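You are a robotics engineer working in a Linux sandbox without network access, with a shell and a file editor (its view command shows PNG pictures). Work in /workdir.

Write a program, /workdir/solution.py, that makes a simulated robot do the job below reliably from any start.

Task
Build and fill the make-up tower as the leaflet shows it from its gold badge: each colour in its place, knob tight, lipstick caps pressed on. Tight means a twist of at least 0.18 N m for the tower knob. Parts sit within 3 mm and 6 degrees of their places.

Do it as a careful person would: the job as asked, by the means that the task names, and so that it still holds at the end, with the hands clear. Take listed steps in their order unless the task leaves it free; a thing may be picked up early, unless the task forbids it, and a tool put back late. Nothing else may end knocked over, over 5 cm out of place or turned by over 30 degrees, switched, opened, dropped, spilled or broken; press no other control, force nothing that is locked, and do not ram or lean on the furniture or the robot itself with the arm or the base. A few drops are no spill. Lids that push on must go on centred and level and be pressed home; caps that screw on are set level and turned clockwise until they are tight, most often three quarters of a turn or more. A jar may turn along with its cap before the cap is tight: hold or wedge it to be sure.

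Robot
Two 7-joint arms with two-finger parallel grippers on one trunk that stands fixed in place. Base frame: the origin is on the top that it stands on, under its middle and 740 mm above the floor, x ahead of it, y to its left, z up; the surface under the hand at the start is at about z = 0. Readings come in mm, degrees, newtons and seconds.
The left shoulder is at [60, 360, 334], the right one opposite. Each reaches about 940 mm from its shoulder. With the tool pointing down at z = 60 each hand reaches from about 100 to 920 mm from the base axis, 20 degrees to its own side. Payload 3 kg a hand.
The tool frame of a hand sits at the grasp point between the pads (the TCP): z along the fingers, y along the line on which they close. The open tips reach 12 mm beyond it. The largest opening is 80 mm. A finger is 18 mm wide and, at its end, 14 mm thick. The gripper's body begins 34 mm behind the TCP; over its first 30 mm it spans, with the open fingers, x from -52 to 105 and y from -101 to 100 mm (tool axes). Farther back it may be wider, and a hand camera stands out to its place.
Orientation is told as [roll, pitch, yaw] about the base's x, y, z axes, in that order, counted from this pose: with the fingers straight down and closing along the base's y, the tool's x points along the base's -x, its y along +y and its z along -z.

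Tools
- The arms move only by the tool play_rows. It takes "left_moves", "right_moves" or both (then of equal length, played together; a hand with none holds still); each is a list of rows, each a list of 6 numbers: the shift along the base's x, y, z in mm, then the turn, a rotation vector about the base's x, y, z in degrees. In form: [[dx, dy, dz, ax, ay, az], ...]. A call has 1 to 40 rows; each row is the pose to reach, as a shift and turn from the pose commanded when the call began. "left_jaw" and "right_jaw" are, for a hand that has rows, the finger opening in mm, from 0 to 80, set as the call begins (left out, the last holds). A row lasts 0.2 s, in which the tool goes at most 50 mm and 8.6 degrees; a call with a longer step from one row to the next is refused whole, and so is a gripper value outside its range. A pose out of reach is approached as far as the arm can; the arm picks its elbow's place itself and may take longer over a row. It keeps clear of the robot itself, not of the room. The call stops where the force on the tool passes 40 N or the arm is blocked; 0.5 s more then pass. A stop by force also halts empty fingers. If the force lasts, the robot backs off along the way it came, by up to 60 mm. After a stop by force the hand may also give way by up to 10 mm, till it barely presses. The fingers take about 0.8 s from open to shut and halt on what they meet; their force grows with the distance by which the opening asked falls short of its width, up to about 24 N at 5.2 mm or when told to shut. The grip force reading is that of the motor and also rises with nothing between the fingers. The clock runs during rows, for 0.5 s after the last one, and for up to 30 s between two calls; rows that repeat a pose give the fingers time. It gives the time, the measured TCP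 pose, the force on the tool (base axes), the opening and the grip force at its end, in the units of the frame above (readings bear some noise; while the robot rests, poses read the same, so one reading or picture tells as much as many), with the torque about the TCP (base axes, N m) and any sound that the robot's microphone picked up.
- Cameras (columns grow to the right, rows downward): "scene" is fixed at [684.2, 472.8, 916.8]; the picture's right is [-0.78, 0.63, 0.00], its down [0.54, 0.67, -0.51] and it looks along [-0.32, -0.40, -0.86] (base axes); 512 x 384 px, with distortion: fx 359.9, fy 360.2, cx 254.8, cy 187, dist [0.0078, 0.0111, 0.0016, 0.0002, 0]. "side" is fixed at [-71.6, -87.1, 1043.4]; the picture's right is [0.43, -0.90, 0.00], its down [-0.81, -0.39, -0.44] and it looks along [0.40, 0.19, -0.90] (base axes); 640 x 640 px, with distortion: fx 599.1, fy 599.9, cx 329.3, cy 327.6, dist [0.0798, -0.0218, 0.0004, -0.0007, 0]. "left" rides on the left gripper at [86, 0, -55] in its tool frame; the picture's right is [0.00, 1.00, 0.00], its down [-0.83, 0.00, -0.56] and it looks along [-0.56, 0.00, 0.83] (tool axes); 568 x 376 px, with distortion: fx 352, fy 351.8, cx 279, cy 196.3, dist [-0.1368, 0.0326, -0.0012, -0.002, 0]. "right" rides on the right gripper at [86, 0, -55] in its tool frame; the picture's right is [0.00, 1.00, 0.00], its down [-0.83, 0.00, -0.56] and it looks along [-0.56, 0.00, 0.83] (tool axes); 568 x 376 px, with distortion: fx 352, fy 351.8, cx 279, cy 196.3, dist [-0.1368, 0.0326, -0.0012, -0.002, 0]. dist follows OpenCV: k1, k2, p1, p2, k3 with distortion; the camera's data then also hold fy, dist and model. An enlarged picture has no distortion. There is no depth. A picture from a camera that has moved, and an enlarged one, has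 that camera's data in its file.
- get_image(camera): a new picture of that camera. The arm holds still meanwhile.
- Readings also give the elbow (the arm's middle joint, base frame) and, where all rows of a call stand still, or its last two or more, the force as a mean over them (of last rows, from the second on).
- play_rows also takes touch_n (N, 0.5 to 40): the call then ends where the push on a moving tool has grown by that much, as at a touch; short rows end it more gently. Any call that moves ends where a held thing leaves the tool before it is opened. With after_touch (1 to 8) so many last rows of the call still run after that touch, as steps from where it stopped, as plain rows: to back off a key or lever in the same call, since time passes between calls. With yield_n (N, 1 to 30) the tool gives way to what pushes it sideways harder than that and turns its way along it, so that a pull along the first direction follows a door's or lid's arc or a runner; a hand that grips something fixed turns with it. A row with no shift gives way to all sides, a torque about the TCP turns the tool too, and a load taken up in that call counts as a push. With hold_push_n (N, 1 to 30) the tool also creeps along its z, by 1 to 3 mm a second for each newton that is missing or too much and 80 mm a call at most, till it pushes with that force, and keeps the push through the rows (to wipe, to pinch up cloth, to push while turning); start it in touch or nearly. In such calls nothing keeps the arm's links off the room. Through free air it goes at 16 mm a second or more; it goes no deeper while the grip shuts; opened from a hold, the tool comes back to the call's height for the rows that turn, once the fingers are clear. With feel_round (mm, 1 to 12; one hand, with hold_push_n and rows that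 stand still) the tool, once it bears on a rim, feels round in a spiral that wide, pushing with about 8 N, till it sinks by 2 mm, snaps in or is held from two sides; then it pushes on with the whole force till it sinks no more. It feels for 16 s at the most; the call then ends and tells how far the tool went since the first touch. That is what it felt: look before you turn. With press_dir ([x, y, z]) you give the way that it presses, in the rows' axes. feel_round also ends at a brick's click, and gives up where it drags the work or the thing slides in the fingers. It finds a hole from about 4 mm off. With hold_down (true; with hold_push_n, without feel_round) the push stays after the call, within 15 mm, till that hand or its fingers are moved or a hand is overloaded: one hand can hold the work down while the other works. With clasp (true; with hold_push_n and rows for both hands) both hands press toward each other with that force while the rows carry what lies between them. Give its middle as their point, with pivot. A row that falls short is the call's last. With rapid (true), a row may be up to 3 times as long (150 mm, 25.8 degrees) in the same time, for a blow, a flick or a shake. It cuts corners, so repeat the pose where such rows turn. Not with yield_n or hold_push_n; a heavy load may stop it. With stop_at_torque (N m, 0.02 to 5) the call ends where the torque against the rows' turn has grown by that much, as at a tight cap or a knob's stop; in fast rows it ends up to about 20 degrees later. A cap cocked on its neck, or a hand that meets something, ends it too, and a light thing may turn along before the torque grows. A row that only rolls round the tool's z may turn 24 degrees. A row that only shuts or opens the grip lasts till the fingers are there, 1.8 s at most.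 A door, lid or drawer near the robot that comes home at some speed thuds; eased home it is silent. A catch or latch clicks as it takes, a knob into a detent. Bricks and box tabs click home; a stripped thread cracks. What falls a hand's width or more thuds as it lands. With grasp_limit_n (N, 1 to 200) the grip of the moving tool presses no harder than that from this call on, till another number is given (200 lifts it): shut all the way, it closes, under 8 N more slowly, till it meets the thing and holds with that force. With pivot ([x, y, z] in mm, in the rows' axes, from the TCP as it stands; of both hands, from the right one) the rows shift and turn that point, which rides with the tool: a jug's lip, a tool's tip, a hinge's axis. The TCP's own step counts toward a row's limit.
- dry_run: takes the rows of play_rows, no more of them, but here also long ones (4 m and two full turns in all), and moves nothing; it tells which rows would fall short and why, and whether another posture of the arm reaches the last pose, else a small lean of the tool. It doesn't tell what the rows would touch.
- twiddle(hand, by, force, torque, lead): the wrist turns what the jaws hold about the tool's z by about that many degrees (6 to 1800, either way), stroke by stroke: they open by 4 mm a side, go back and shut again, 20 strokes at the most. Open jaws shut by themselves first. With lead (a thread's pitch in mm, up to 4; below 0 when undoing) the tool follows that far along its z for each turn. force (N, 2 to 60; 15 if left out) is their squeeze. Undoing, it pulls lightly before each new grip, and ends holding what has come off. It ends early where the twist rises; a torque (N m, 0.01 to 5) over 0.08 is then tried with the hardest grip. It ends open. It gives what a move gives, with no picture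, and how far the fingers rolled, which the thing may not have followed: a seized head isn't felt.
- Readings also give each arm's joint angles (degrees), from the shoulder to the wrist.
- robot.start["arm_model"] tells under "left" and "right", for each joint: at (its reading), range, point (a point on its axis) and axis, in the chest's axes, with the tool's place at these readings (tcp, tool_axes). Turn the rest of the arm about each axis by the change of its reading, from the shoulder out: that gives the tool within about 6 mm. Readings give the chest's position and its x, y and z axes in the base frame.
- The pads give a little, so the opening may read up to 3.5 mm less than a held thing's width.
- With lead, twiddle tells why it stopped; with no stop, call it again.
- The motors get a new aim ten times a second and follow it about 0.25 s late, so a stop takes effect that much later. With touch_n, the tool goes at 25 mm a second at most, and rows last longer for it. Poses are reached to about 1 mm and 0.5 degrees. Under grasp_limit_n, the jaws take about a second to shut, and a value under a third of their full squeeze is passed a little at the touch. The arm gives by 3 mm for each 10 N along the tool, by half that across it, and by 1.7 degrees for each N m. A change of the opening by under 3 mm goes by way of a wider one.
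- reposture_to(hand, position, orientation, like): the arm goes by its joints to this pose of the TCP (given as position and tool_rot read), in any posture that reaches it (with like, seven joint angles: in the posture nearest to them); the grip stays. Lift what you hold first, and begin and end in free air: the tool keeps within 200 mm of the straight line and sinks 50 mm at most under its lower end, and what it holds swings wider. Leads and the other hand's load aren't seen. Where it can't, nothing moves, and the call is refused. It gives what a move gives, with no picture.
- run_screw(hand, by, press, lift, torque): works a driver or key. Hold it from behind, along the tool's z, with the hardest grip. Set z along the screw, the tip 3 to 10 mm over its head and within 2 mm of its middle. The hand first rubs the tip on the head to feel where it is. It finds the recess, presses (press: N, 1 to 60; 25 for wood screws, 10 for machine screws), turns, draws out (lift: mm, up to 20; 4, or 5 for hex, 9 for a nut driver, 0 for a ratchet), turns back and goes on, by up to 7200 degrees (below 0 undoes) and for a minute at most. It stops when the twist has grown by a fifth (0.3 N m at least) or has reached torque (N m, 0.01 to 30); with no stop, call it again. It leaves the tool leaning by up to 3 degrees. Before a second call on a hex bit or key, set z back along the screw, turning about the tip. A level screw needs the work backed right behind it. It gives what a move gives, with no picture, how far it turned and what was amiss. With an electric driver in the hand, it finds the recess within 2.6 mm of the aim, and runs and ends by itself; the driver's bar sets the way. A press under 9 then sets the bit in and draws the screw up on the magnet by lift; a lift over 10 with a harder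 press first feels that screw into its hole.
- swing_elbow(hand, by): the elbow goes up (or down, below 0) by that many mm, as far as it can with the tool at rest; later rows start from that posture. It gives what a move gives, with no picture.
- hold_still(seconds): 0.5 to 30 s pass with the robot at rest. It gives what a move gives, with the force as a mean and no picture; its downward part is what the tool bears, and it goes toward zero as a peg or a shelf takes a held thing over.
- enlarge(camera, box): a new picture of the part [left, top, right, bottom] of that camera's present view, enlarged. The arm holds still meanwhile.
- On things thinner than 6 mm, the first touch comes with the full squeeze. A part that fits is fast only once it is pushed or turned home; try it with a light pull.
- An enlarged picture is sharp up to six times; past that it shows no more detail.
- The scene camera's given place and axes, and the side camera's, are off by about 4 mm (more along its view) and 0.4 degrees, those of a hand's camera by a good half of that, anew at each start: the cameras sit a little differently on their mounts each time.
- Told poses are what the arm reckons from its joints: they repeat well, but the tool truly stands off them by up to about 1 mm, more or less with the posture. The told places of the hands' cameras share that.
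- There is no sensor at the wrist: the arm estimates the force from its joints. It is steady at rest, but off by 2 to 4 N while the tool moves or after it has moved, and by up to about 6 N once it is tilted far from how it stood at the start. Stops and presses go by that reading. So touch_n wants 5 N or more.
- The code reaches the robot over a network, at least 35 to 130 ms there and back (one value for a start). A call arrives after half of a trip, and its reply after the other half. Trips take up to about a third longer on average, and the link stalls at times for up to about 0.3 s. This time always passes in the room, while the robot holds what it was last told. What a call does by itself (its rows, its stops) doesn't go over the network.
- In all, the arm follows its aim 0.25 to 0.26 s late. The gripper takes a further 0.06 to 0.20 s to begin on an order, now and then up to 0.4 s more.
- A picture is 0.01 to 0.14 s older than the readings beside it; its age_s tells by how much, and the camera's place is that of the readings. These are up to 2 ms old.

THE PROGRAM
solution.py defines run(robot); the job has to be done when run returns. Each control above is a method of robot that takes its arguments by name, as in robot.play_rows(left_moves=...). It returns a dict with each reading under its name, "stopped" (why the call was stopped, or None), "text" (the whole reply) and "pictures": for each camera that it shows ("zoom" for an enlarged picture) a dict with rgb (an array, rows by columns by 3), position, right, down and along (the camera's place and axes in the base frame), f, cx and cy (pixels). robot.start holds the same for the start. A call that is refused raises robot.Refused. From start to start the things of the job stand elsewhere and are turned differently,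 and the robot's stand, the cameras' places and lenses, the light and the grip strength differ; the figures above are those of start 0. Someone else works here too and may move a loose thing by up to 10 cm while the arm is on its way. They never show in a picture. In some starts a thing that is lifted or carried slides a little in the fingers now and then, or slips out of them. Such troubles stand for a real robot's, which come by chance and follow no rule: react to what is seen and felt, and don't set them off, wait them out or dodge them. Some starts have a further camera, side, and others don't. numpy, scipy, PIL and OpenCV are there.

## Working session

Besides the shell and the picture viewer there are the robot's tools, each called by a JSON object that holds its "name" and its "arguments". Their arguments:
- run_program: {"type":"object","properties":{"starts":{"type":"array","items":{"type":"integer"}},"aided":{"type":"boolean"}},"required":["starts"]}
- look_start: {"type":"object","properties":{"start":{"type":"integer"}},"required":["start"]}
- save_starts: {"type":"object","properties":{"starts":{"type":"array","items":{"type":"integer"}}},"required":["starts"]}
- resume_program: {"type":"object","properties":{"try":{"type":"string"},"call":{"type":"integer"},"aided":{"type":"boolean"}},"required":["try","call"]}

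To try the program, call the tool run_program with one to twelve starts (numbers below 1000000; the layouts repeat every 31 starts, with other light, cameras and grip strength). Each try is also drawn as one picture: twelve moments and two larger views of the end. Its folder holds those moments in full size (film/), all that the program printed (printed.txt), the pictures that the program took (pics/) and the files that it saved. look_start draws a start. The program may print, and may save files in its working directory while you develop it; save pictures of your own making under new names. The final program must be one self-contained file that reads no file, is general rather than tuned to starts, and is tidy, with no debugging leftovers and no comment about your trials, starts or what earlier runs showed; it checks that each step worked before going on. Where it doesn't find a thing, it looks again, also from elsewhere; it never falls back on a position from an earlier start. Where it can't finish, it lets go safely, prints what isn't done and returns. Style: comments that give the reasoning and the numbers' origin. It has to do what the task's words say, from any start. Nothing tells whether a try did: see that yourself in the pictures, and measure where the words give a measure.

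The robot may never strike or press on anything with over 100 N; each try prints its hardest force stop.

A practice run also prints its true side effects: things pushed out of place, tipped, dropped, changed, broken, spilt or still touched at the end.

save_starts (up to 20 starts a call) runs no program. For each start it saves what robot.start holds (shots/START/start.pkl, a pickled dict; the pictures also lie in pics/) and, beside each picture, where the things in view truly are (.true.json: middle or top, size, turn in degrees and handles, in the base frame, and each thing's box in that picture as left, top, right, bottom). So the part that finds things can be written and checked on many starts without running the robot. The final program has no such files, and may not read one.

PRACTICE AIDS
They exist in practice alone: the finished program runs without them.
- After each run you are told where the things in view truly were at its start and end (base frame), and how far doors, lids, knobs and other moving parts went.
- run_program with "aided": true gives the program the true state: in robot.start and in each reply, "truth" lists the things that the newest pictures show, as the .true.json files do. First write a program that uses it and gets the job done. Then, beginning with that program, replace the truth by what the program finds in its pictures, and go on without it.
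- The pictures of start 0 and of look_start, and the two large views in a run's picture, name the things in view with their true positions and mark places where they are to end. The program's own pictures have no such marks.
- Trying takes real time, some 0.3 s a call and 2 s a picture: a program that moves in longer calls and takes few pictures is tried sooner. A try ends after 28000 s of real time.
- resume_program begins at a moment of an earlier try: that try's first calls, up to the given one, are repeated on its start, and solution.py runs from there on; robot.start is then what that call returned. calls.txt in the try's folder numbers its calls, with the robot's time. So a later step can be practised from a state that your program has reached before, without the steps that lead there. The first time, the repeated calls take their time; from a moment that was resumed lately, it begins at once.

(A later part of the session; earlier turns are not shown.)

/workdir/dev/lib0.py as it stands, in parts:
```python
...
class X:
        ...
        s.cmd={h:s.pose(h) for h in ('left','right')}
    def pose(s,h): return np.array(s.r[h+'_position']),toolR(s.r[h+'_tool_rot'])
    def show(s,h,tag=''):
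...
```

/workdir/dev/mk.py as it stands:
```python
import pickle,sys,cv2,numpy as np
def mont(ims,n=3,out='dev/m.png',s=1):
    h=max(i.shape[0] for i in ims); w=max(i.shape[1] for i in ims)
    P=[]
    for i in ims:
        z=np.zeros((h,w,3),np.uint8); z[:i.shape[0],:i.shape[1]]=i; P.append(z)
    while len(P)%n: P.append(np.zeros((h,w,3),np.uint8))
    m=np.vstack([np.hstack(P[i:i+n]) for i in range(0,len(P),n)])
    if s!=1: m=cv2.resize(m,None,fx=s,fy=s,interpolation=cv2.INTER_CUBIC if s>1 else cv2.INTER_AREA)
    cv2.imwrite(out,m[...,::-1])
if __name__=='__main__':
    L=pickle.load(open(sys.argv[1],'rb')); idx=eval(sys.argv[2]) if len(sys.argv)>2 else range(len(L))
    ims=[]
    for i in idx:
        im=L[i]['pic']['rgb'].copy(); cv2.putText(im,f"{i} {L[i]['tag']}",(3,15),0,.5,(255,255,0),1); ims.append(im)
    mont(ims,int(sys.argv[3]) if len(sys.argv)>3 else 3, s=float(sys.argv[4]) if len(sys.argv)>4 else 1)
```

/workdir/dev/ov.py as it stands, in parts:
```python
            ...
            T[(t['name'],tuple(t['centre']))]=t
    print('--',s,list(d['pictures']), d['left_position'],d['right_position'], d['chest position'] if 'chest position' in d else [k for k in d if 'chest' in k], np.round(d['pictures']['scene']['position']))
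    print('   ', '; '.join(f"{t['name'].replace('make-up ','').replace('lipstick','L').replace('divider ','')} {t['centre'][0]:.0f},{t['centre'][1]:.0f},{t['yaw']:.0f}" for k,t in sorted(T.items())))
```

```bash
cd /workdir; cut -c1-220 runs/007_start1/printed.txt | grep -v -E '^(left_|chest)' | sed -E 's/ w [0-9].*//' | head -48;  python3 dev/mk.py runs/007_start1/log.pkl 'range(2)' 2
```

```text
go t 1.4 left [420.2, 349.5, 300.1] [-0.1, 0.0, -0.1] err [ 0.2 -0.5  0.1] [-0.1  0.  -0.1] F [1.3, 0.4, 2.7] [0.12, 0.07, -0.04]
go t 3.3 right [399.8, -250.2, 199.8] [0.1, -0.2, -0.1] err [-0.2 -0.2 -0.2] [ 0.1 -0.2 -0.1] F [-0.5, 1.6, 0.5] [0.02, -0.05, 0.17]
still t 4.4 right [400.2, -250.2, 199.8] [0.0, 0.0, -0.1] err [ 0.2 -0.2 -0.2] [ 0.   0.  -0.1] F [-1.2, 1.8, 0.6] [-0.06, -0.18, 0.17]
still t 5.4 right [400.2, -250.2, 199.9] [0.0, 0.0, -0.1] err [ 0.2 -0.2 -0.1] [ 0.   0.  -0.1] F [-1.0, 1.8, 0.2] [-0.07, -0.14, 0.16]
still t 6.5 right [400.2, -250.2, 199.8] [0.0, 0.0, -0.1] err [ 0.2 -0.2 -0.2] [ 0.   0.  -0.1] F [-1.1, 2.1, 0.1] [-0.07, -0.15, 0.14]
go t 7.2 right [400.2, -250.2, 199.8] [0.0, 0.0, -0.1] err [-0.1 -0.2 -0.2] [ 0.   0.  -0.1] F [-1.1, 2.2, 0.2] [-0.09, -0.15, 0.14]
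go t 8.0 right [400.2, -250.2, 199.8] [0.0, 0.0, -0.1] err [-0.4 -0.2 -0.2] [ 0.   0.  -0.1] F [-1.2, 2.1, 0.2] [-0.11, -0.17, 0.15]
go t 8.7 right [400.2, -250.2, 199.8] [0.0, 0.0, -0.1] err [-0.7 -0.2 -0.2] [ 0.   0.  -0.1] F [-1.3, 2.0, 0.5] [-0.09, -0.17, 0.12]
go t 9.5 right [401.1, -250.6, 199.8] [0.0, 0.0, -0.1] err [-0.1 -0.6 -0.2] [ 0.   0.  -0.1] F [-0.3, 1.4, 1.7] [-0.06, -0.07, 0.11]
go t 10.2 right [401.2, -249.7, 199.5] [0.0, 0.0, -0.1] err [ 0.   0.  -0.5] [ 0.   0.  -0.1] F [-0.2, 0.8, 0.8] [0.01, -0.1, 0.04]
go t 11.0 right [401.2, -249.8, 199.5] [0.0, 0.0, -0.1] err [ 0.  -0.4 -0.5] [ 0.   0.  -0.1] F [-0.5, 1.0, 0.9] [-0.01, -0.12, 0.02]
go t 11.7 right [401.2, -249.8, 199.6] [0.0, 0.0, -0.1] err [ 0.  -0.7 -0.4] [ 0.   0.  -0.1] F [-0.4, 0.9, 1.1] [-0.01, -0.09, 0.02]
go t 12.5 right [400.8, -249.2, 199.5] [0.1, 0.0, -0.1] err [-0.4 -0.4 -0.5] [ 0.1 -0.  -0.1] F [-1.2, 1.2, 0.6] [0.02, -0.2, 0.05]
go t 13.6 right [400.7, -248.7, 190.2] [0.0, 0.0, -0.1] err [-0.5  0.1  0.2] [ 0.   0.  -0.1] F [1.3, 0.1, 1.4] [-0.19, 0.05, 0.29]
go t 14.8 right [400.5, -248.6, 179.9] [0.0, 0.0, -0.1] err [-0.7  0.2 -0.1] [ 0.   0.  -0.1] F [1.3, 1.0, 1.7] [0.0, -0.05, 0.14]
go t 15.9 right [401.0, -248.7, 170.6] [0.0, 0.0, -0.1] err [-0.2  0.1  0.6] [ 0.   0.  -0.1] F [0.2, 1.4, 2.0] [0.0, -0.25, 0.16]
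go t 17.1 right [401.0, -248.8, 160.2] [0.0, 0.0, -0.1] err [-0.2  0.   0.2] [ 0.   0.  -0.1] F [1.4, 0.3, 0.6] [0.07, -0.05, 0.06]
go t 18.6 right [400.9, -248.8, 157.9] [0.0, 0.0, -0.1] err [-0.3  0.  -0.1] [ 0.   0.  -0.1] F [2.3, 1.0, 1.5] [0.04, 0.05, 0.04]
go t 20.2 right [400.8, -248.7, 156.0] [0.0, 0.0, -0.1] err [-0.4  0.1  0. ] [ 0.   0.  -0.1] F [0.3, 1.7, 3.0] [-0.08, -0.15, 0.09]
go t 21.8 right [401.3, -248.5, 153.6] [0.0, 0.0, -0.1] err [ 0.1  0.3 -0.4] [ 0.   0.  -0.1] F [0.8, 2.1, 2.6] [-0.12, -0.02, -0.01]
go t 23.5 right [400.5, -248.9, 200.2] [0.1, 0.0, -0.1] err [-0.7 -0.1  0.2] [ 0.1 -0.  -0.1] F [-1.5, 0.6, 2.1] [0.08, -0.25, -0.16]
go t 26.1 right [299.6, -150.3, 249.9] [0.1, 0.2, 40.1] err [-0.4 -0.3 -0.1] [-0.1  0.2  0.1] F [1.4, 1.2, -0.5] [0.06, -0.09, 0.03]
refused it found no way there; nothing moved
refused it found no way there; nothing moved
go t 29.1 right [350.3, -503.9, 429.3] [0.2, -19.8, -50.1] err [-1.  -0.3  0.4] [ 0.3 -0.  -0. ] F [1.7, 1.4, 1.5] [0.04, 0.24, -0.05]
go t 30.5 right [451.3, -503.3, 529.1] [0.0, -19.8, -49.9] err [-0.   0.3  0.2] [0.2 0.1 0.1] F [0.4, 0.1, 1.2] [0.04, -0.1, 0.0]
```

View /workdir/dev/m.png

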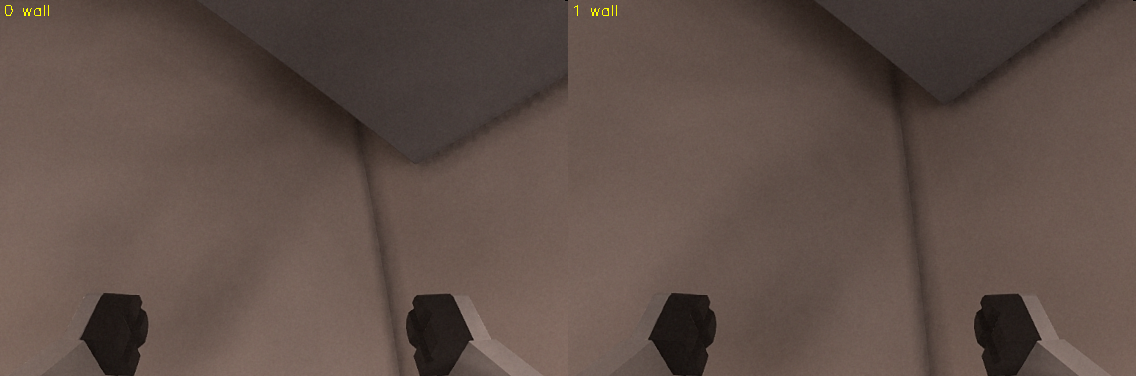

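```bash
cd /workdir/dev; cat > k0.py <<'E'
import pickle,numpy as np,time
from scipy.spatial.transform import Rotation as Rot
L=pickle.load(open('../runs/007_start1/log.pkl','rb'))
def ray(p,u,v):
    import cv2
    K=np.array([[p['f'],0,p['cx']],[0,p['fy'],p['cy']],[0,0,1]]); x,y=cv2.undistortPoints(np.array([[[u,v]]],float),K,p['dist'])[0,0]
    return p['position'],np.array([p['right'],p['down'],p['along']]).T@[x,y,1]
(a,d),(b,e)=ray(L[0]['pic'],385,270),ray(L[1]['pic'],348,240)
t=np.linalg.solve(np.c_[d[:2],-e[:2]],(b-a)[:2]); print('corner',a+d*t[0]); c,d=ray(L[0]['pic'],418,163); print('table corner',c-d*c[2]/d[2])
m=pickle.load(open('../shots/1/start.pkl','rb'))['arm_model']['right']
at=np.array(m['at']);rg=np.array(m['range']);pt=np.array(m['point'])+[0,0,334];ax=np.array(m['axis']);ax/=np.linalg.norm(ax,axis=1)[:,None]
def fk(q):
    R=np.tile(np.eye(3),(len(q),1,1));p=np.zeros((len(q),3));A=[];P=[]
    for i in range(7):
        A.append(R@ax[i]);P.append(R@pt[i]+p)
        r=Rot.from_rotvec(np.radians(q[:,i]-at[i])[:,None]*ax[i]).as_matrix()
        R=R@r;p=P[-1]-R@pt[i]
    return R@(np.array(m['tcp'])+[0,0,334])+p,R@np.array(m['tool_axes']).T,np.stack(A,1),np.stack(P,1)
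def ik(p,R,q,n=60):
    for _ in range(n):
        pp,RR,A,P=fk(q); e=np.c_[(p-pp)/300,Rot.from_matrix(R@RR.transpose(0,2,1)).as_rotvec()]
        J=np.concatenate([np.cross(A,pp[:,None]-P)/300,A],2).transpose(0,2,1)
        dq=(J.transpose(0,2,1)@np.linalg.solve(J@J.transpose(0,2,1)+.003*np.eye(6),e[...,None]))[...,0]
        dq*=np.minimum(1,.4/np.abs(dq).max(1,keepdims=True)); q=np.clip(q+np.degrees(dq),rg[:,0]+3,rg[:,1]-3)
    return q,np.linalg.norm(e,axis=1)*300
if __name__=='__main__':
  rng=np.random.default_rng(0)
  for r in (130,170,230):
   for z in (30,120,220):
    for tilt in (0,25):
        out=[]
        for yaw in (0,180) if tilt else (0,90,180,270):
            R=Rot.from_euler('y',tilt,degrees=True).as_matrix()@Rot.from_euler('z',yaw,degrees=True).as_matrix()@np.diag([-1.,1,-1])
            q,e=ik(np.array([60+r,-360,z]),R,rng.uniform(rg[:,0],rg[:,1],(200,7))*[.6,.6,.6,0,1,0,1]+[0,0,0,160,0,0,0])
            q=q[e<1]; mg=np.minimum(q-rg[:,0],rg[:,1]-q).min(1) if len(q) else []
            out.append((yaw,len(q),np.round(q[mg.argmax()]).astype(int).tolist() if len(q) else None))
        print(r,z,tilt,out)
E
python3 k0.py
```

```text
corner [ 827.94514154 -763.72536599  184.72084759]
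table corner [ 8.27033948e+02 -6.43212049e+02 -5.68434189e-14]
130 30 0 [(0, 4, [18, 12, -5, 171, 161, 3, -147]), (90, 9, [-18, 12, 5, 171, -161, 3, 58]), (180, 36, [19, 12, -5, 171, 161, 3, 33]), (270, 26, [19, 12, -5, 171, 161, 3, -57])]
130 30 25 [(0, 33, [-22, 32, 28, 155, 150, -25, -144]), (180, 44, [-21, 32, 28, 154, 151, -25, 35])]
130 120 0 [(0, 0, None), (90, 0, None), (180, 0, None), (270, 0, None)]
130 120 25 [(0, 0, None), (180, 0, None)]
130 220 0 [(0, 0, None), (90, 0, None), (180, 0, None), (270, 0, None)]
130 220 25 [(0, 0, None), (180, 0, None)]
170 30 0 [(0, 38, [14, 14, 1, 166, 150, 0, -136]), (90, 35, [-12, 14, -1, 165, -154, -1, 51]), (180, 75, [12, 14, 1, 165, 153, -1, 40]), (270, 86, [11, 14, 1, 165, 155, -1, -52])]
170 30 25 [(0, 45, [62, -85, -112, 170, -92, 96, 51]), (180, 51, [64, -80, -112, 170, -90, 91, -129])]
170 120 0 [(0, 13, [-122, 12, 132, 168, 156, -22, -147]), (90, 17, [-58, -12, 48, 168, -156, -22, 57]), (180, 29, [-124, 11, 134, 167, 158, -22, 31]), (270, 33, [57, -11, -47, 168, 157, -22, -58])]
170 120 25 [(0, 0, None), (180, 0, None)]
170 220 0 [(0, 0, None), (90, 0, None), (180, 0, None), (270, 0, None)]
170 220 25 [(0, 25, [121, 89, -114, 169, 46, 110, -53]), (180, 25, [61, -93, -67, 168, -48, 113, -124])]
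230 30 0 [(0, 83, [-2, 17, 17, 159, 131, -7, -117]), (90, 111, [2, 18, -15, 157, -139, -7, 37]), (180, 112, [-2, 18, 14, 156, 145, -7, 46]), (270, 111, [2, 18, -13, 156, -147, -8, -133])]
230 30 25 [(0, 102, [-75, -83, 108, 160, 85, 92, -53]), (180, 70, [75, -81, -108, 160, -84, 91, -127])]
230 120 0 [(0, 19, [-81, 13, 91, 158, 150, -26, -142]), (90, 17, [-78, 8, 85, 156, 160, -24, 115]), (180, 39, [-81, 12, 90, 158, 150, -25, 37]), (270, 27, [-100, -11, 91, 157, -152, -25, -125])]
230 120 25 [(0, 112, [-70, -86, 91, 162, 69, 101, -54]), (180, 96, [-110, 84, 90, 162, -68, 99, -127])]
230 220 0 [(0, 0, None), (90, 0, None), (180, 0, None), (270, 0, None)]
230 220 25 [(0, 105, [110, 84, -109, 159, 50, 106, -54]), (180, 96, [70, -84, -71, 159, -50, 106, -126])]
```

```bash
mkdir -p /workdir/src; cd /workdir/src; cat > a_base.py <<'E'
"""Builds and fills the make-up tower with two arms and their hand cameras."""
import itertools
from collections import namedtuple

import cv2
import numpy as np
from scipy.ndimage import map_coordinates
from scipy.optimize import least_squares
from scipy.spatial.transform import Rotation

HANDS = ("left", "right")


class Trouble(Exception):
    """A step did not work out; whoever catches it tries again or gives up."""


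# ---------------------------------------------------------------- poses and solids
# Poses are 4 x 4 matrices. Lengths are in mm, angles in degrees.

def shift(x=0.0, y=0.0, z=0.0):
    pose = np.eye(4)
    pose[:3, 3] = x, y, z
    return pose


def turn(x=0.0, y=0.0, z=0.0):
    """The turn by this rotation vector."""
    pose = np.eye(4)
    pose[:3, :3] = Rotation.from_rotvec([x, y, z], degrees=True).as_matrix()
    return pose


def inverse(pose):
    return np.linalg.inv(pose)


def carried(pose, points):
    """The points, given in the pose's frame, in the outer frame."""
    return np.asarray(points, float) @ pose[:3, :3].T + pose[:3, 3]


def difference(start, goal):
    """Shift and rotation vector from start to goal, in the outer axes."""
    spin = Rotation.from_matrix(goal[:3, :3] @ start[:3, :3].T)
    return np.r_[goal[:3, 3] - start[:3, 3], spin.as_rotvec(degrees=True)]


def nudged(pose, change):
    """The counterpart of difference: the pose after that shift and turn."""
    moved = turn(*change[3:]) @ pose
    moved[:3, 3] = pose[:3, 3] + change[:3]
    return moved


def heading(pose):
    return np.degrees(np.arctan2(pose[1, 0], pose[0, 0]))


def slant(pose):
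    """The angle between the pose's z and the vertical."""
    return np.degrees(np.arccos(np.clip(pose[2, 2], -1, 1)))


def apart(a, b):
    """The level distance between two poses."""
    return np.linalg.norm(a[:2, 3] - b[:2, 3])


def unit(vectors):
    return vectors / (np.linalg.norm(vectors, axis=-1, keepdims=True) + 1e-12)


Solid = namedtuple("Solid", "pose half round")  # a box, or a cylinder along its z


def cylinder(radius, low, high, x=0.0, y=0.0):
    return Solid(shift(x, y, (low + high) / 2), np.array([radius, radius, (high - low) / 2]), True)


def box(xs, ys, zs):
    spans = np.array([xs, ys, zs], float)
    return Solid(shift(*spans.mean(1)), np.abs(spans[:, 1] - spans[:, 0]) / 2, False)


def placed(pose, solids):
    return [Solid(pose @ solid.pose, solid.half, solid.round) for solid in solids]


def fourfold(solids):
    return [solid for k in range(4) for solid in placed(turn(z=90 * k), solids)]


def distance(points, solid):
    """From each point to the solid's surface, below zero inside it."""
    local = (points - solid.pose[:3, 3]) @ solid.pose[:3, :3]
    if solid.round:
        out = np.stack([np.hypot(local[..., 0], local[..., 1]), np.abs(local[..., 2])], -1)
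        out -= solid.half[1:]
    else:
        out = np.abs(local) - solid.half
    return np.linalg.norm(np.maximum(out, 0), axis=-1) + np.minimum(out.max(-1), 0)


def clearance(centres, radii, solids, enough=60.0):
    """The least gap between balls (the last but one axis) and solids, up to `enough`."""
    gap = np.full(centres.shape[:-2], enough)
    flat = centres.reshape(-1, 3)
    reach = np.max(radii) + enough
    low, high = flat.min(0) - reach, flat.max(0) + reach
    for solid in solids:
        extent = np.abs(solid.pose[:3, :3]) @ solid.half
        middle = solid.pose[:3, 3]
        if (middle + extent > low).all() and (middle - extent < high).all():
            gap = np.minimum(gap, (distance(centres, solid) - radii).min(-1))
    return gap

E
cat > d_arm.py <<'E'

# ---------------------------------------------------------------- the arms

DOWN = np.diag([-1.0, 1.0, -1.0, 1.0])  # the tool's axes at roll, pitch and yaw zero
CAMERA = np.array([86.0, 0.0, -55.0])  # the hand camera in the tool frame
CAMERA_LEAN = 34.0  # the angle between its view and the tool's z
PAD = 3.5  # the pads run from 5 behind the TCP to 12 beyond it; this is their middle

# The post between the arms with its foot and bracket, from pictures.
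POST = [cylinder(42, 0, 70), box((-100, 75), (-35, 35), (70, 150)), cylinder(28, 150, 1200)]


def tool_pose(position, yaw, lean=0.0):
    """Fingers down; a lean above zero lifts the camera's side of the hand."""
    return shift(*position) @ turn(z=yaw) @ turn(y=lean) @ DOWN


def beads(start, end, count, radius):
    return np.c_[np.linspace(start, end, count), np.full(count, radius)]


def hand_balls(opening):
    """Balls (x, y, z, radius) in the tool frame that fill the gripper.

    A finger is 14 thick at its pad and flares to 26 at 21 behind the TCP.
    """
    balls = [beads((x, -89, -46), (x, 89, -46), 15, 12) for x in (-8, 8)]
    balls += [beads((0, -72, -72), (0, 72, -72), 7, 30), beads((0, -72, -122), (0, 72, -122), 2, 22),
              beads((-39, 0, -57), (-39, 0, -76), 2, 16), beads((88, 0, -64), (88, 0, -64), 1, 22),
              beads((40, 0, -86), (60, 0, -78), 2, 10), beads((0, 0, -128), (0, 0, -215), 3, 47)]
    for side, x in itertools.product((-1, 1), (-7, 0, 7)):
        tip, knuckle = side * (opening / 2 + 12), side * (opening / 2 + 24)
        balls += [beads((x, tip, 10), (1.1 * x, knuckle, -21), 6, 2),
                  beads((x, side * (opening / 2 + 2), 10), (1.1 * x, knuckle, -30), 2, 2)]
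    return np.vstack(balls)


class Arm:
    """The kinematics and bulk of one arm, from the model that the robot tells."""

    def __init__(self, model, chest):
        self.at = np.array(model["at"], float)
        self.low, self.high = np.array(model["range"], float).T
        self.points = carried(chest, model["point"])
        self.axes = unit(np.array(model["axis"]) @ chest[:3, :3].T)
        self.tool_at = shift(*carried(chest, model["tcp"]))
        axes = chest[:3, :3] @ np.array(model["tool_axes"]).T
        self.tool_at[:3, :3] = Rotation.from_matrix(axes).as_matrix()
        self.shoulder = shoulder = self.points[0]
        upper, elbow, wrist = self.points[2:5]
        forearm = wrist + self.axes[4] * ((elbow - wrist) @ self.axes[4])
        # The links are tubes of some 115 across; the joints' housings stand out along their axes.
        links = {1: [beads(shoulder - 72 * self.axes[1], shoulder + 72 * self.axes[1], 3, 58)],
                 2: [beads(shoulder, upper, 6, 60)[1:]],
                 3: [beads(elbow - 55 * self.axes[3], elbow + 55 * self.axes[3], 3, 58)],
                 4: [beads(forearm, wrist, 7, 56)[:-1]],
                 5: [beads(wrist - 75 * self.axes[5], wrist + 75 * self.axes[5], 3, 52)]}
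        self.link_of = np.concatenate([[k] * len(b) for k, rows in links.items() for b in rows])
        self.link_balls = np.vstack([b for rows in links.values() for b in rows])
        x, y = shoulder[:2]
        self.foot = [cylinder(74, 0, 25, x, y), cylinder(64, 25, 140, x, y), cylinder(57, 140, 390, x, y),
                     box((x - 155, x), (y - 95, y + 95), (0, 25)), box((x - 130, x), (y - 65, y + 65), (25, 110))]

    def links(self, joints):
        """For rows of joint angles, how each link has moved from the model's posture."""
        angles = np.radians(joints - self.at)
        step = np.tile(np.eye(4), (len(joints), 1, 1))
        moves = [step.copy()]
        for axis, point, angle in zip(self.axes, self.points, angles.T):
            step[:, :3, :3] = Rotation.from_rotvec(angle[:, None] * axis).as_matrix()
            step[:, :3, 3] = point - step[:, :3, :3] @ point
            moves.append(moves[-1] @ step)
        return np.stack(moves, 1)

    def tool(self, joints):
        return self.links(joints)[:, 7] @ self.tool_at

    def balls(self, joints, in_hand):
        """Centres and radii of the links' balls, followed by those given in the tool frame."""
        links = self.links(joints)
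        moves = links[:, self.link_of]
        on_arm = np.einsum("nbij,bj->nbi", moves[..., :3, :3], self.link_balls[:, :3]) + moves[..., :3, 3]
        tool = links[:, 7] @ self.tool_at
        on_tool = in_hand[:, :3] @ tool[:, :3, :3].transpose(0, 2, 1) + tool[:, None, :3, 3]
        return np.concatenate([on_arm, on_tool], 1), np.r_[self.link_balls[:, 3], in_hand[:, 3]]

    def slack(self, joints):
        """How far the joints are from their nearest end."""
        return np.minimum(joints - self.low, self.high - joints).min(-1)

    def solve(self, poses, joints, rounds=40, wrap=True):
        """Joint angles for the poses by damped least squares from these, and which are reached."""
        joints = np.array(joints, float)
        low, high = self.low + 1.5, self.high - 1.5
        middle = (low[6] + high[6]) / 2
        low[6], high[6] = -np.inf, np.inf  # the last joint is wrapped into its range afterwards
        for k in range(rounds + 1):
            links = self.links(joints)
            tool = links[:, 7] @ self.tool_at
            spin = Rotation.from_matrix(poses[:, :3, :3] @ tool[:, :3, :3].transpose(0, 2, 1))
            error = np.c_[(poses[:, :3, 3] - tool[:, :3, 3]) / 300, spin.as_rotvec()]
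            if k == rounds:
                break
            axes = np.einsum("nkij,kj->nki", links[:, :7, :3, :3], self.axes)
            points = np.einsum("nkij,kj->nki", links[:, :7, :3, :3], self.points) + links[:, :7, :3, 3]
            slopes = np.concatenate([np.cross(axes, tool[:, None, :3, 3] - points) / 300, axes], 2)
            # The spare freedom eases joints out of the last 15 degrees of their range.
            wish = np.radians(np.maximum(low + 15 - joints, 0) - np.maximum(joints - high + 15, 0))
            wish *= 0.3 * (k < rounds - 4)
            # A joint that is pressed against its end leaves the work to the others.
            pull = np.einsum("nki,ni->nk", slopes, error)
            slopes[((joints <= low) & (pull < 0)) | ((joints >= high) & (pull > 0))] = 0
            rest = error - np.einsum("nki,nk->ni", slopes, wish)
            square = slopes.transpose(0, 2, 1) @ slopes + 1e-3 * np.eye(6)
            step = wish + (slopes @ np.linalg.solve(square, rest[..., None]))[..., 0]
            step *= np.minimum(1, 0.4 / (np.abs(step).max(1, keepdims=True) + 1e-9))
            joints = np.clip(joints + np.degrees(step), low, high)
        if wrap:
            joints[:, 6] = (joints[:, 6] - middle + 180) % 360 - 180 + middle
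        return joints, (np.linalg.norm(error, axis=1) < 1 / 300) & (self.slack(joints) > 1)

    def seeds(self, poses, posture):
        """Starting angles: the posture, swung round to face each pose."""
        towards = poses[:, :3, 3] - 150 * poses[:, :3, 2] - self.shoulder
        joints = np.tile(np.array(posture, float), (len(poses), 1))
        joints[:, 0] += np.degrees(np.arctan2(towards[:, 1], towards[:, 0])) * self.axes[0, 2]
        # The last joint starts so that the hand is already turned the right way round.
        reached = self.tool(joints)
        spin = Rotation.from_matrix(reached[:, :3, :3].transpose(0, 2, 1) @ poses[:, :3, :3]).as_quat()
        joints[:, 6] += np.degrees(2 * np.arctan2(spin[:, 2], spin[:, 3])) * (self.axes[6] @ self.tool_at[:3, 2])
        return joints


# Elbow up is the usual posture. It folds to some 280 from the arm's own axis; nearer things
# take a wrist that is turned over, or an elbow that lies out to the side.
USUAL = (0, 10, 0, 130, 0, 50, 0)
UNUSUAL = [(0, 12, 0, 165, 150, 0, 0), (0, 12, 0, 165, -150, 0, 0),
           (15, 12, 0, 165, 90, 0, 0), (-15, 12, 0, 165, -90, 0, 0),
           (60, 60, -80, 150, 50, 80, 0), (-60, 60, 80, 150, -50, 80, 0)]

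E
cd /workdir; cat > solution.py <<'E'
exec(open('/workdir/src/a_base.py').read()); exec(open('/workdir/src/d_arm.py').read())
import time
def run(robot):
    st=robot.start; print([k for k in st])
    chest=shift(*st['chest position'])
    A={h:Arm(st['arm_model'][h],chest) for h in HANDS}
    def rp(h,T,q):
        o=Rotation.from_matrix(T[:3,:3]@DOWN[:3,:3]).as_euler('xyz',degrees=True); t=time.time()
        try: r=robot.reposture_to(hand=h,position=T[:3,3].tolist(),orientation=o.tolist(),like=[float(x) for x in q])
        except robot.Refused as e: print('REFUSED',np.round(q),e); return
        print(round(time.time()-t,1),'t',r['time'],np.round(T[:3,3]),r[h+'_position'],np.round(o,1),r[h+'_tool_rot'],np.round(q),r[h+'_joint angles'],r['stopped'],[k for k in r if k not in st])
    def go(h,T,post):
        q,ok=A[h].solve(T[None],A[h].seeds(T[None],post)); print('ik',ok); rp(h,T,q[0])
    go('left',tool_pose([330,400,560],0),USUAL)
    h='right'
    go(h,tool_pose([380,-330,250],0),USUAL)
    go(h,tool_pose([380,-330,250],-170),USUAL)
    go(h,tool_pose([280,-380,135],-170),UNUSUAL[0])
    for rows in ([[-40,0,-30,0,0,0],[-80,0,-70,0,0,0],[-80,0,-105,0,0,0]],[[-40,0,-30,0,0,0],[-90,0,-70,0,0,0],[-90,0,-105,0,0,0]],[[-40,0,-30,0,0,0],[-100,0,-70,0,0,0],[-100,0,-105,0,0,0]]): print(robot.dry_run(right_moves=rows))
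    r=robot.play_rows(right_moves=[[-20,0,-10,0,0,0],[-40,0,-30,0,0,0],[-60,0,-45,0,0,0]]); print(r['right_position'],r['right_joint angles'])
    r=robot.play_rows(right_moves=[[20,0,10,0,0,0],[40,0,30,0,0,0],[60,0,45,0,0,0]]); print(r['right_position'],r['right_joint angles'])
    go(h,tool_pose([380,-330,250],-170),USUAL)
    go(h,tool_pose([330,-400,560],0),USUAL)
    go('left',tool_pose([200,-330,130],-90,-10),USUAL)
    for rows in ([[0,0,-100,0,0,0]],[[0,-30,-100,0,0,0]],[[0,-60,-100,0,0,0]]): print(robot.dry_run(left_moves=rows)['text'])
E
```

```text
(no output)
```

{"name": "run_program", "arguments": {"starts": [1]}}

```text
start 1: the program ran to its end; ended at 27 s after 15 calls; force stops 0; side effects: none; picture: runs/008_start1/film.png
truly, at the start (base frame, mm): make-up tower base middle [350.0, 0.0, 45.0], turned -90.0 degrees; divider fin middle [158.0, 170.0, 32.0], turned -100.0 degrees; blue night cream pot middle [224.0, -56.0, 17.0], turned -101.0 degrees; red lipstick middle [453.0, -189.0, 32.0], turned -50.0 degrees; divider fin middle [191.0, 164.0, 32.0], turned -100.0 degrees; green clay mask pot middle [374.0, 445.0, 17.0], turned 105.0 degrees; pink lipstick middle [404.0, -330.0, 32.0], turned -176.0 degrees; divider fin middle [225.0, 158.0, 32.0], turned -100.0 degrees; yellow lip butter pot middle [308.0, 312.0, 17.0], turned -83.0 degrees; purple lipstick middle [215.0, -130.0, 32.0], turned 76.0 degrees; divider fin middle [258.0, 152.0, 32.0], turned -100.0 degrees; black eye gel pot middle [477.0, 349.0, 17.0], turned -138.0 degrees; orange lipstick middle [475.0, -279.0, 32.0], turned -17.0 degrees; lipstick tray middle [478.0, 206.0, 11.0], turned -91.0 degrees; gold lipstick cap middle [534.0, 40.0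, 19.0], turned -117.0 degrees; gold lipstick cap middle [198.0, -360.0, 19.0], turned 40.0 degrees
truly, at the end (base frame, mm): make-up tower base middle [350.0, 0.0, 45.0], turned -90.0 degrees; divider fin middle [158.0, 170.0, 32.0], turned -100.0 degrees; blue night cream pot middle [224.0, -56.0, 17.0], turned -101.0 degrees; red lipstick middle [453.0, -189.0, 32.0], turned -50.0 degrees; divider fin middle [191.0, 164.0, 32.0], turned -100.0 degrees; green clay mask pot middle [374.0, 445.0, 17.0], turned 105.0 degrees; pink lipstick middle [404.0, -330.0, 32.0], turned -176.0 degrees; divider fin middle [225.0, 158.0, 32.0], turned -100.0 degrees; yellow lip butter pot middle [308.0, 312.0, 17.0], turned -83.0 degrees; purple lipstick middle [215.0, -130.0, 32.0], turned 76.0 degrees; divider fin middle [258.0, 152.0, 32.0], turned -100.0 degrees; black eye gel pot middle [477.0, 349.0, 17.0], turned -138.0 degrees; orange lipstick middle [475.0, -279.0, 32.0], turned -17.0 degrees; lipstick tray middle [478.0, 206.0, 11.0], turned -91.0 degrees; gold lipstick cap middle [534.0, 40.0, 19.0], turned -117.0 degrees; gold lipstick cap middle [198.0, -360.0, 19.0], turned 40.0 degrees
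  0.    0. -170.] [0.0, 0.0, -169.9] [   5.  -35.   -0.  165.   -0.   50. -185.] [5.3, -35.1, 0.0, 165.0, 0.1, 50.1, -184.7] None []
ik [ True]
6.5 t 14.7 [ 280. -380.  135.] [279.8, -379.9, 135.5] [   0.    0. -170.] [0.0, 0.0, -170.1] [ 77. -14. -72. 159. 151. -28.  21.] [76.5, -13.5, -71.8, 159.1, 151.8, -28.0, 20.5] None []
{'stopped': None, 'text': "right hand would fall short: row 1, 2, 3 (row 1: the arm would meet the robot's body; short by 19.0 mm and 0.0 degrees; no clear posture reaches the last pose from here; it does with the tool turned by [-5.0, 30.0, 0.0] degrees about the base axes)", 'right hand would fall short': "row 1, 2, 3 (row 1: the arm would meet the robot's body; short by 19.0 mm and 0.0 degrees; no clear posture reaches the last pose from here; it does with the tool turned by [-5.0, 30.0, 0.0] degrees about the base axes)", 'pictures': {}}
{'stopped': None, 'text': "right hand would fall short: row 1, 2, 3 (row 1: the arm would meet the robot's body; short by 19.0 mm and 0.0 degrees; no clear posture reaches the last pose from here; it does with the tool turned by [-5.0, 30.0, 0.0] degrees about the base axes)", 'right hand would fall short': "row 1, 2, 3 (row 1: the arm would meet the robot's body; short by 19.0 mm and 0.0 degrees; no clear posture reaches the last pose from here; it does with the tool turned by [-5.0, 30.0, 0.0] degrees about the base axes)", 'pictures': {}}
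{'stopped': None, 'text': "right hand would fall short: row 1, 2, 3 (row 1: the arm would meet the robot's body; short by 19.0 mm and 0.0 degrees; no clear posture reaches the last pose from here)", 'right hand would fall short': "row 1, 2, 3 (row 1: the arm would meet the robot's body; short by 19.0 mm and 0.0 degrees; no clear posture reaches the last pose from here)", 'pictures': {}}
[253.3, -379.9, 118.3] [72.5, -12.1, -67.4, 164.2, 150.6, -23.2, 23.0]
[313.4, -380.3, 163.5] [72.7, -9.2, -71.4, 151.2, 163.6, -32.9, 5.4]
ik [ True]
5.3 t 22.2 [ 380. -330.  250.] [380.3, -329.8, 250.4] [   0.    0. -170.] [-0.2, 0.3, -170.0] [   5.  -35.   -0.  165.   -0.   50. -185.] [4.9, -35.3, 0.5, 165.1, 0.6, 49.9, -185.1] None []
ik [ True]
4.9 t 27.1 [ 330. -400.  560.] [329.9, -399.9, 560.2] [0. 0. 0.] [0.0, -0.1, 0.1] [ -8. -47.   0. 126.  -0. 101.  -8.] [-8.3, -47.1, -0.1, 125.6, -0.1, 101.4, -8.4] None []
ik [ True]
REFUSED [ 78.  37.   1.  99.   3.  34. -14.] it found no way there; nothing moved
every row is in reach
every row is in reach
every row is in reach
```

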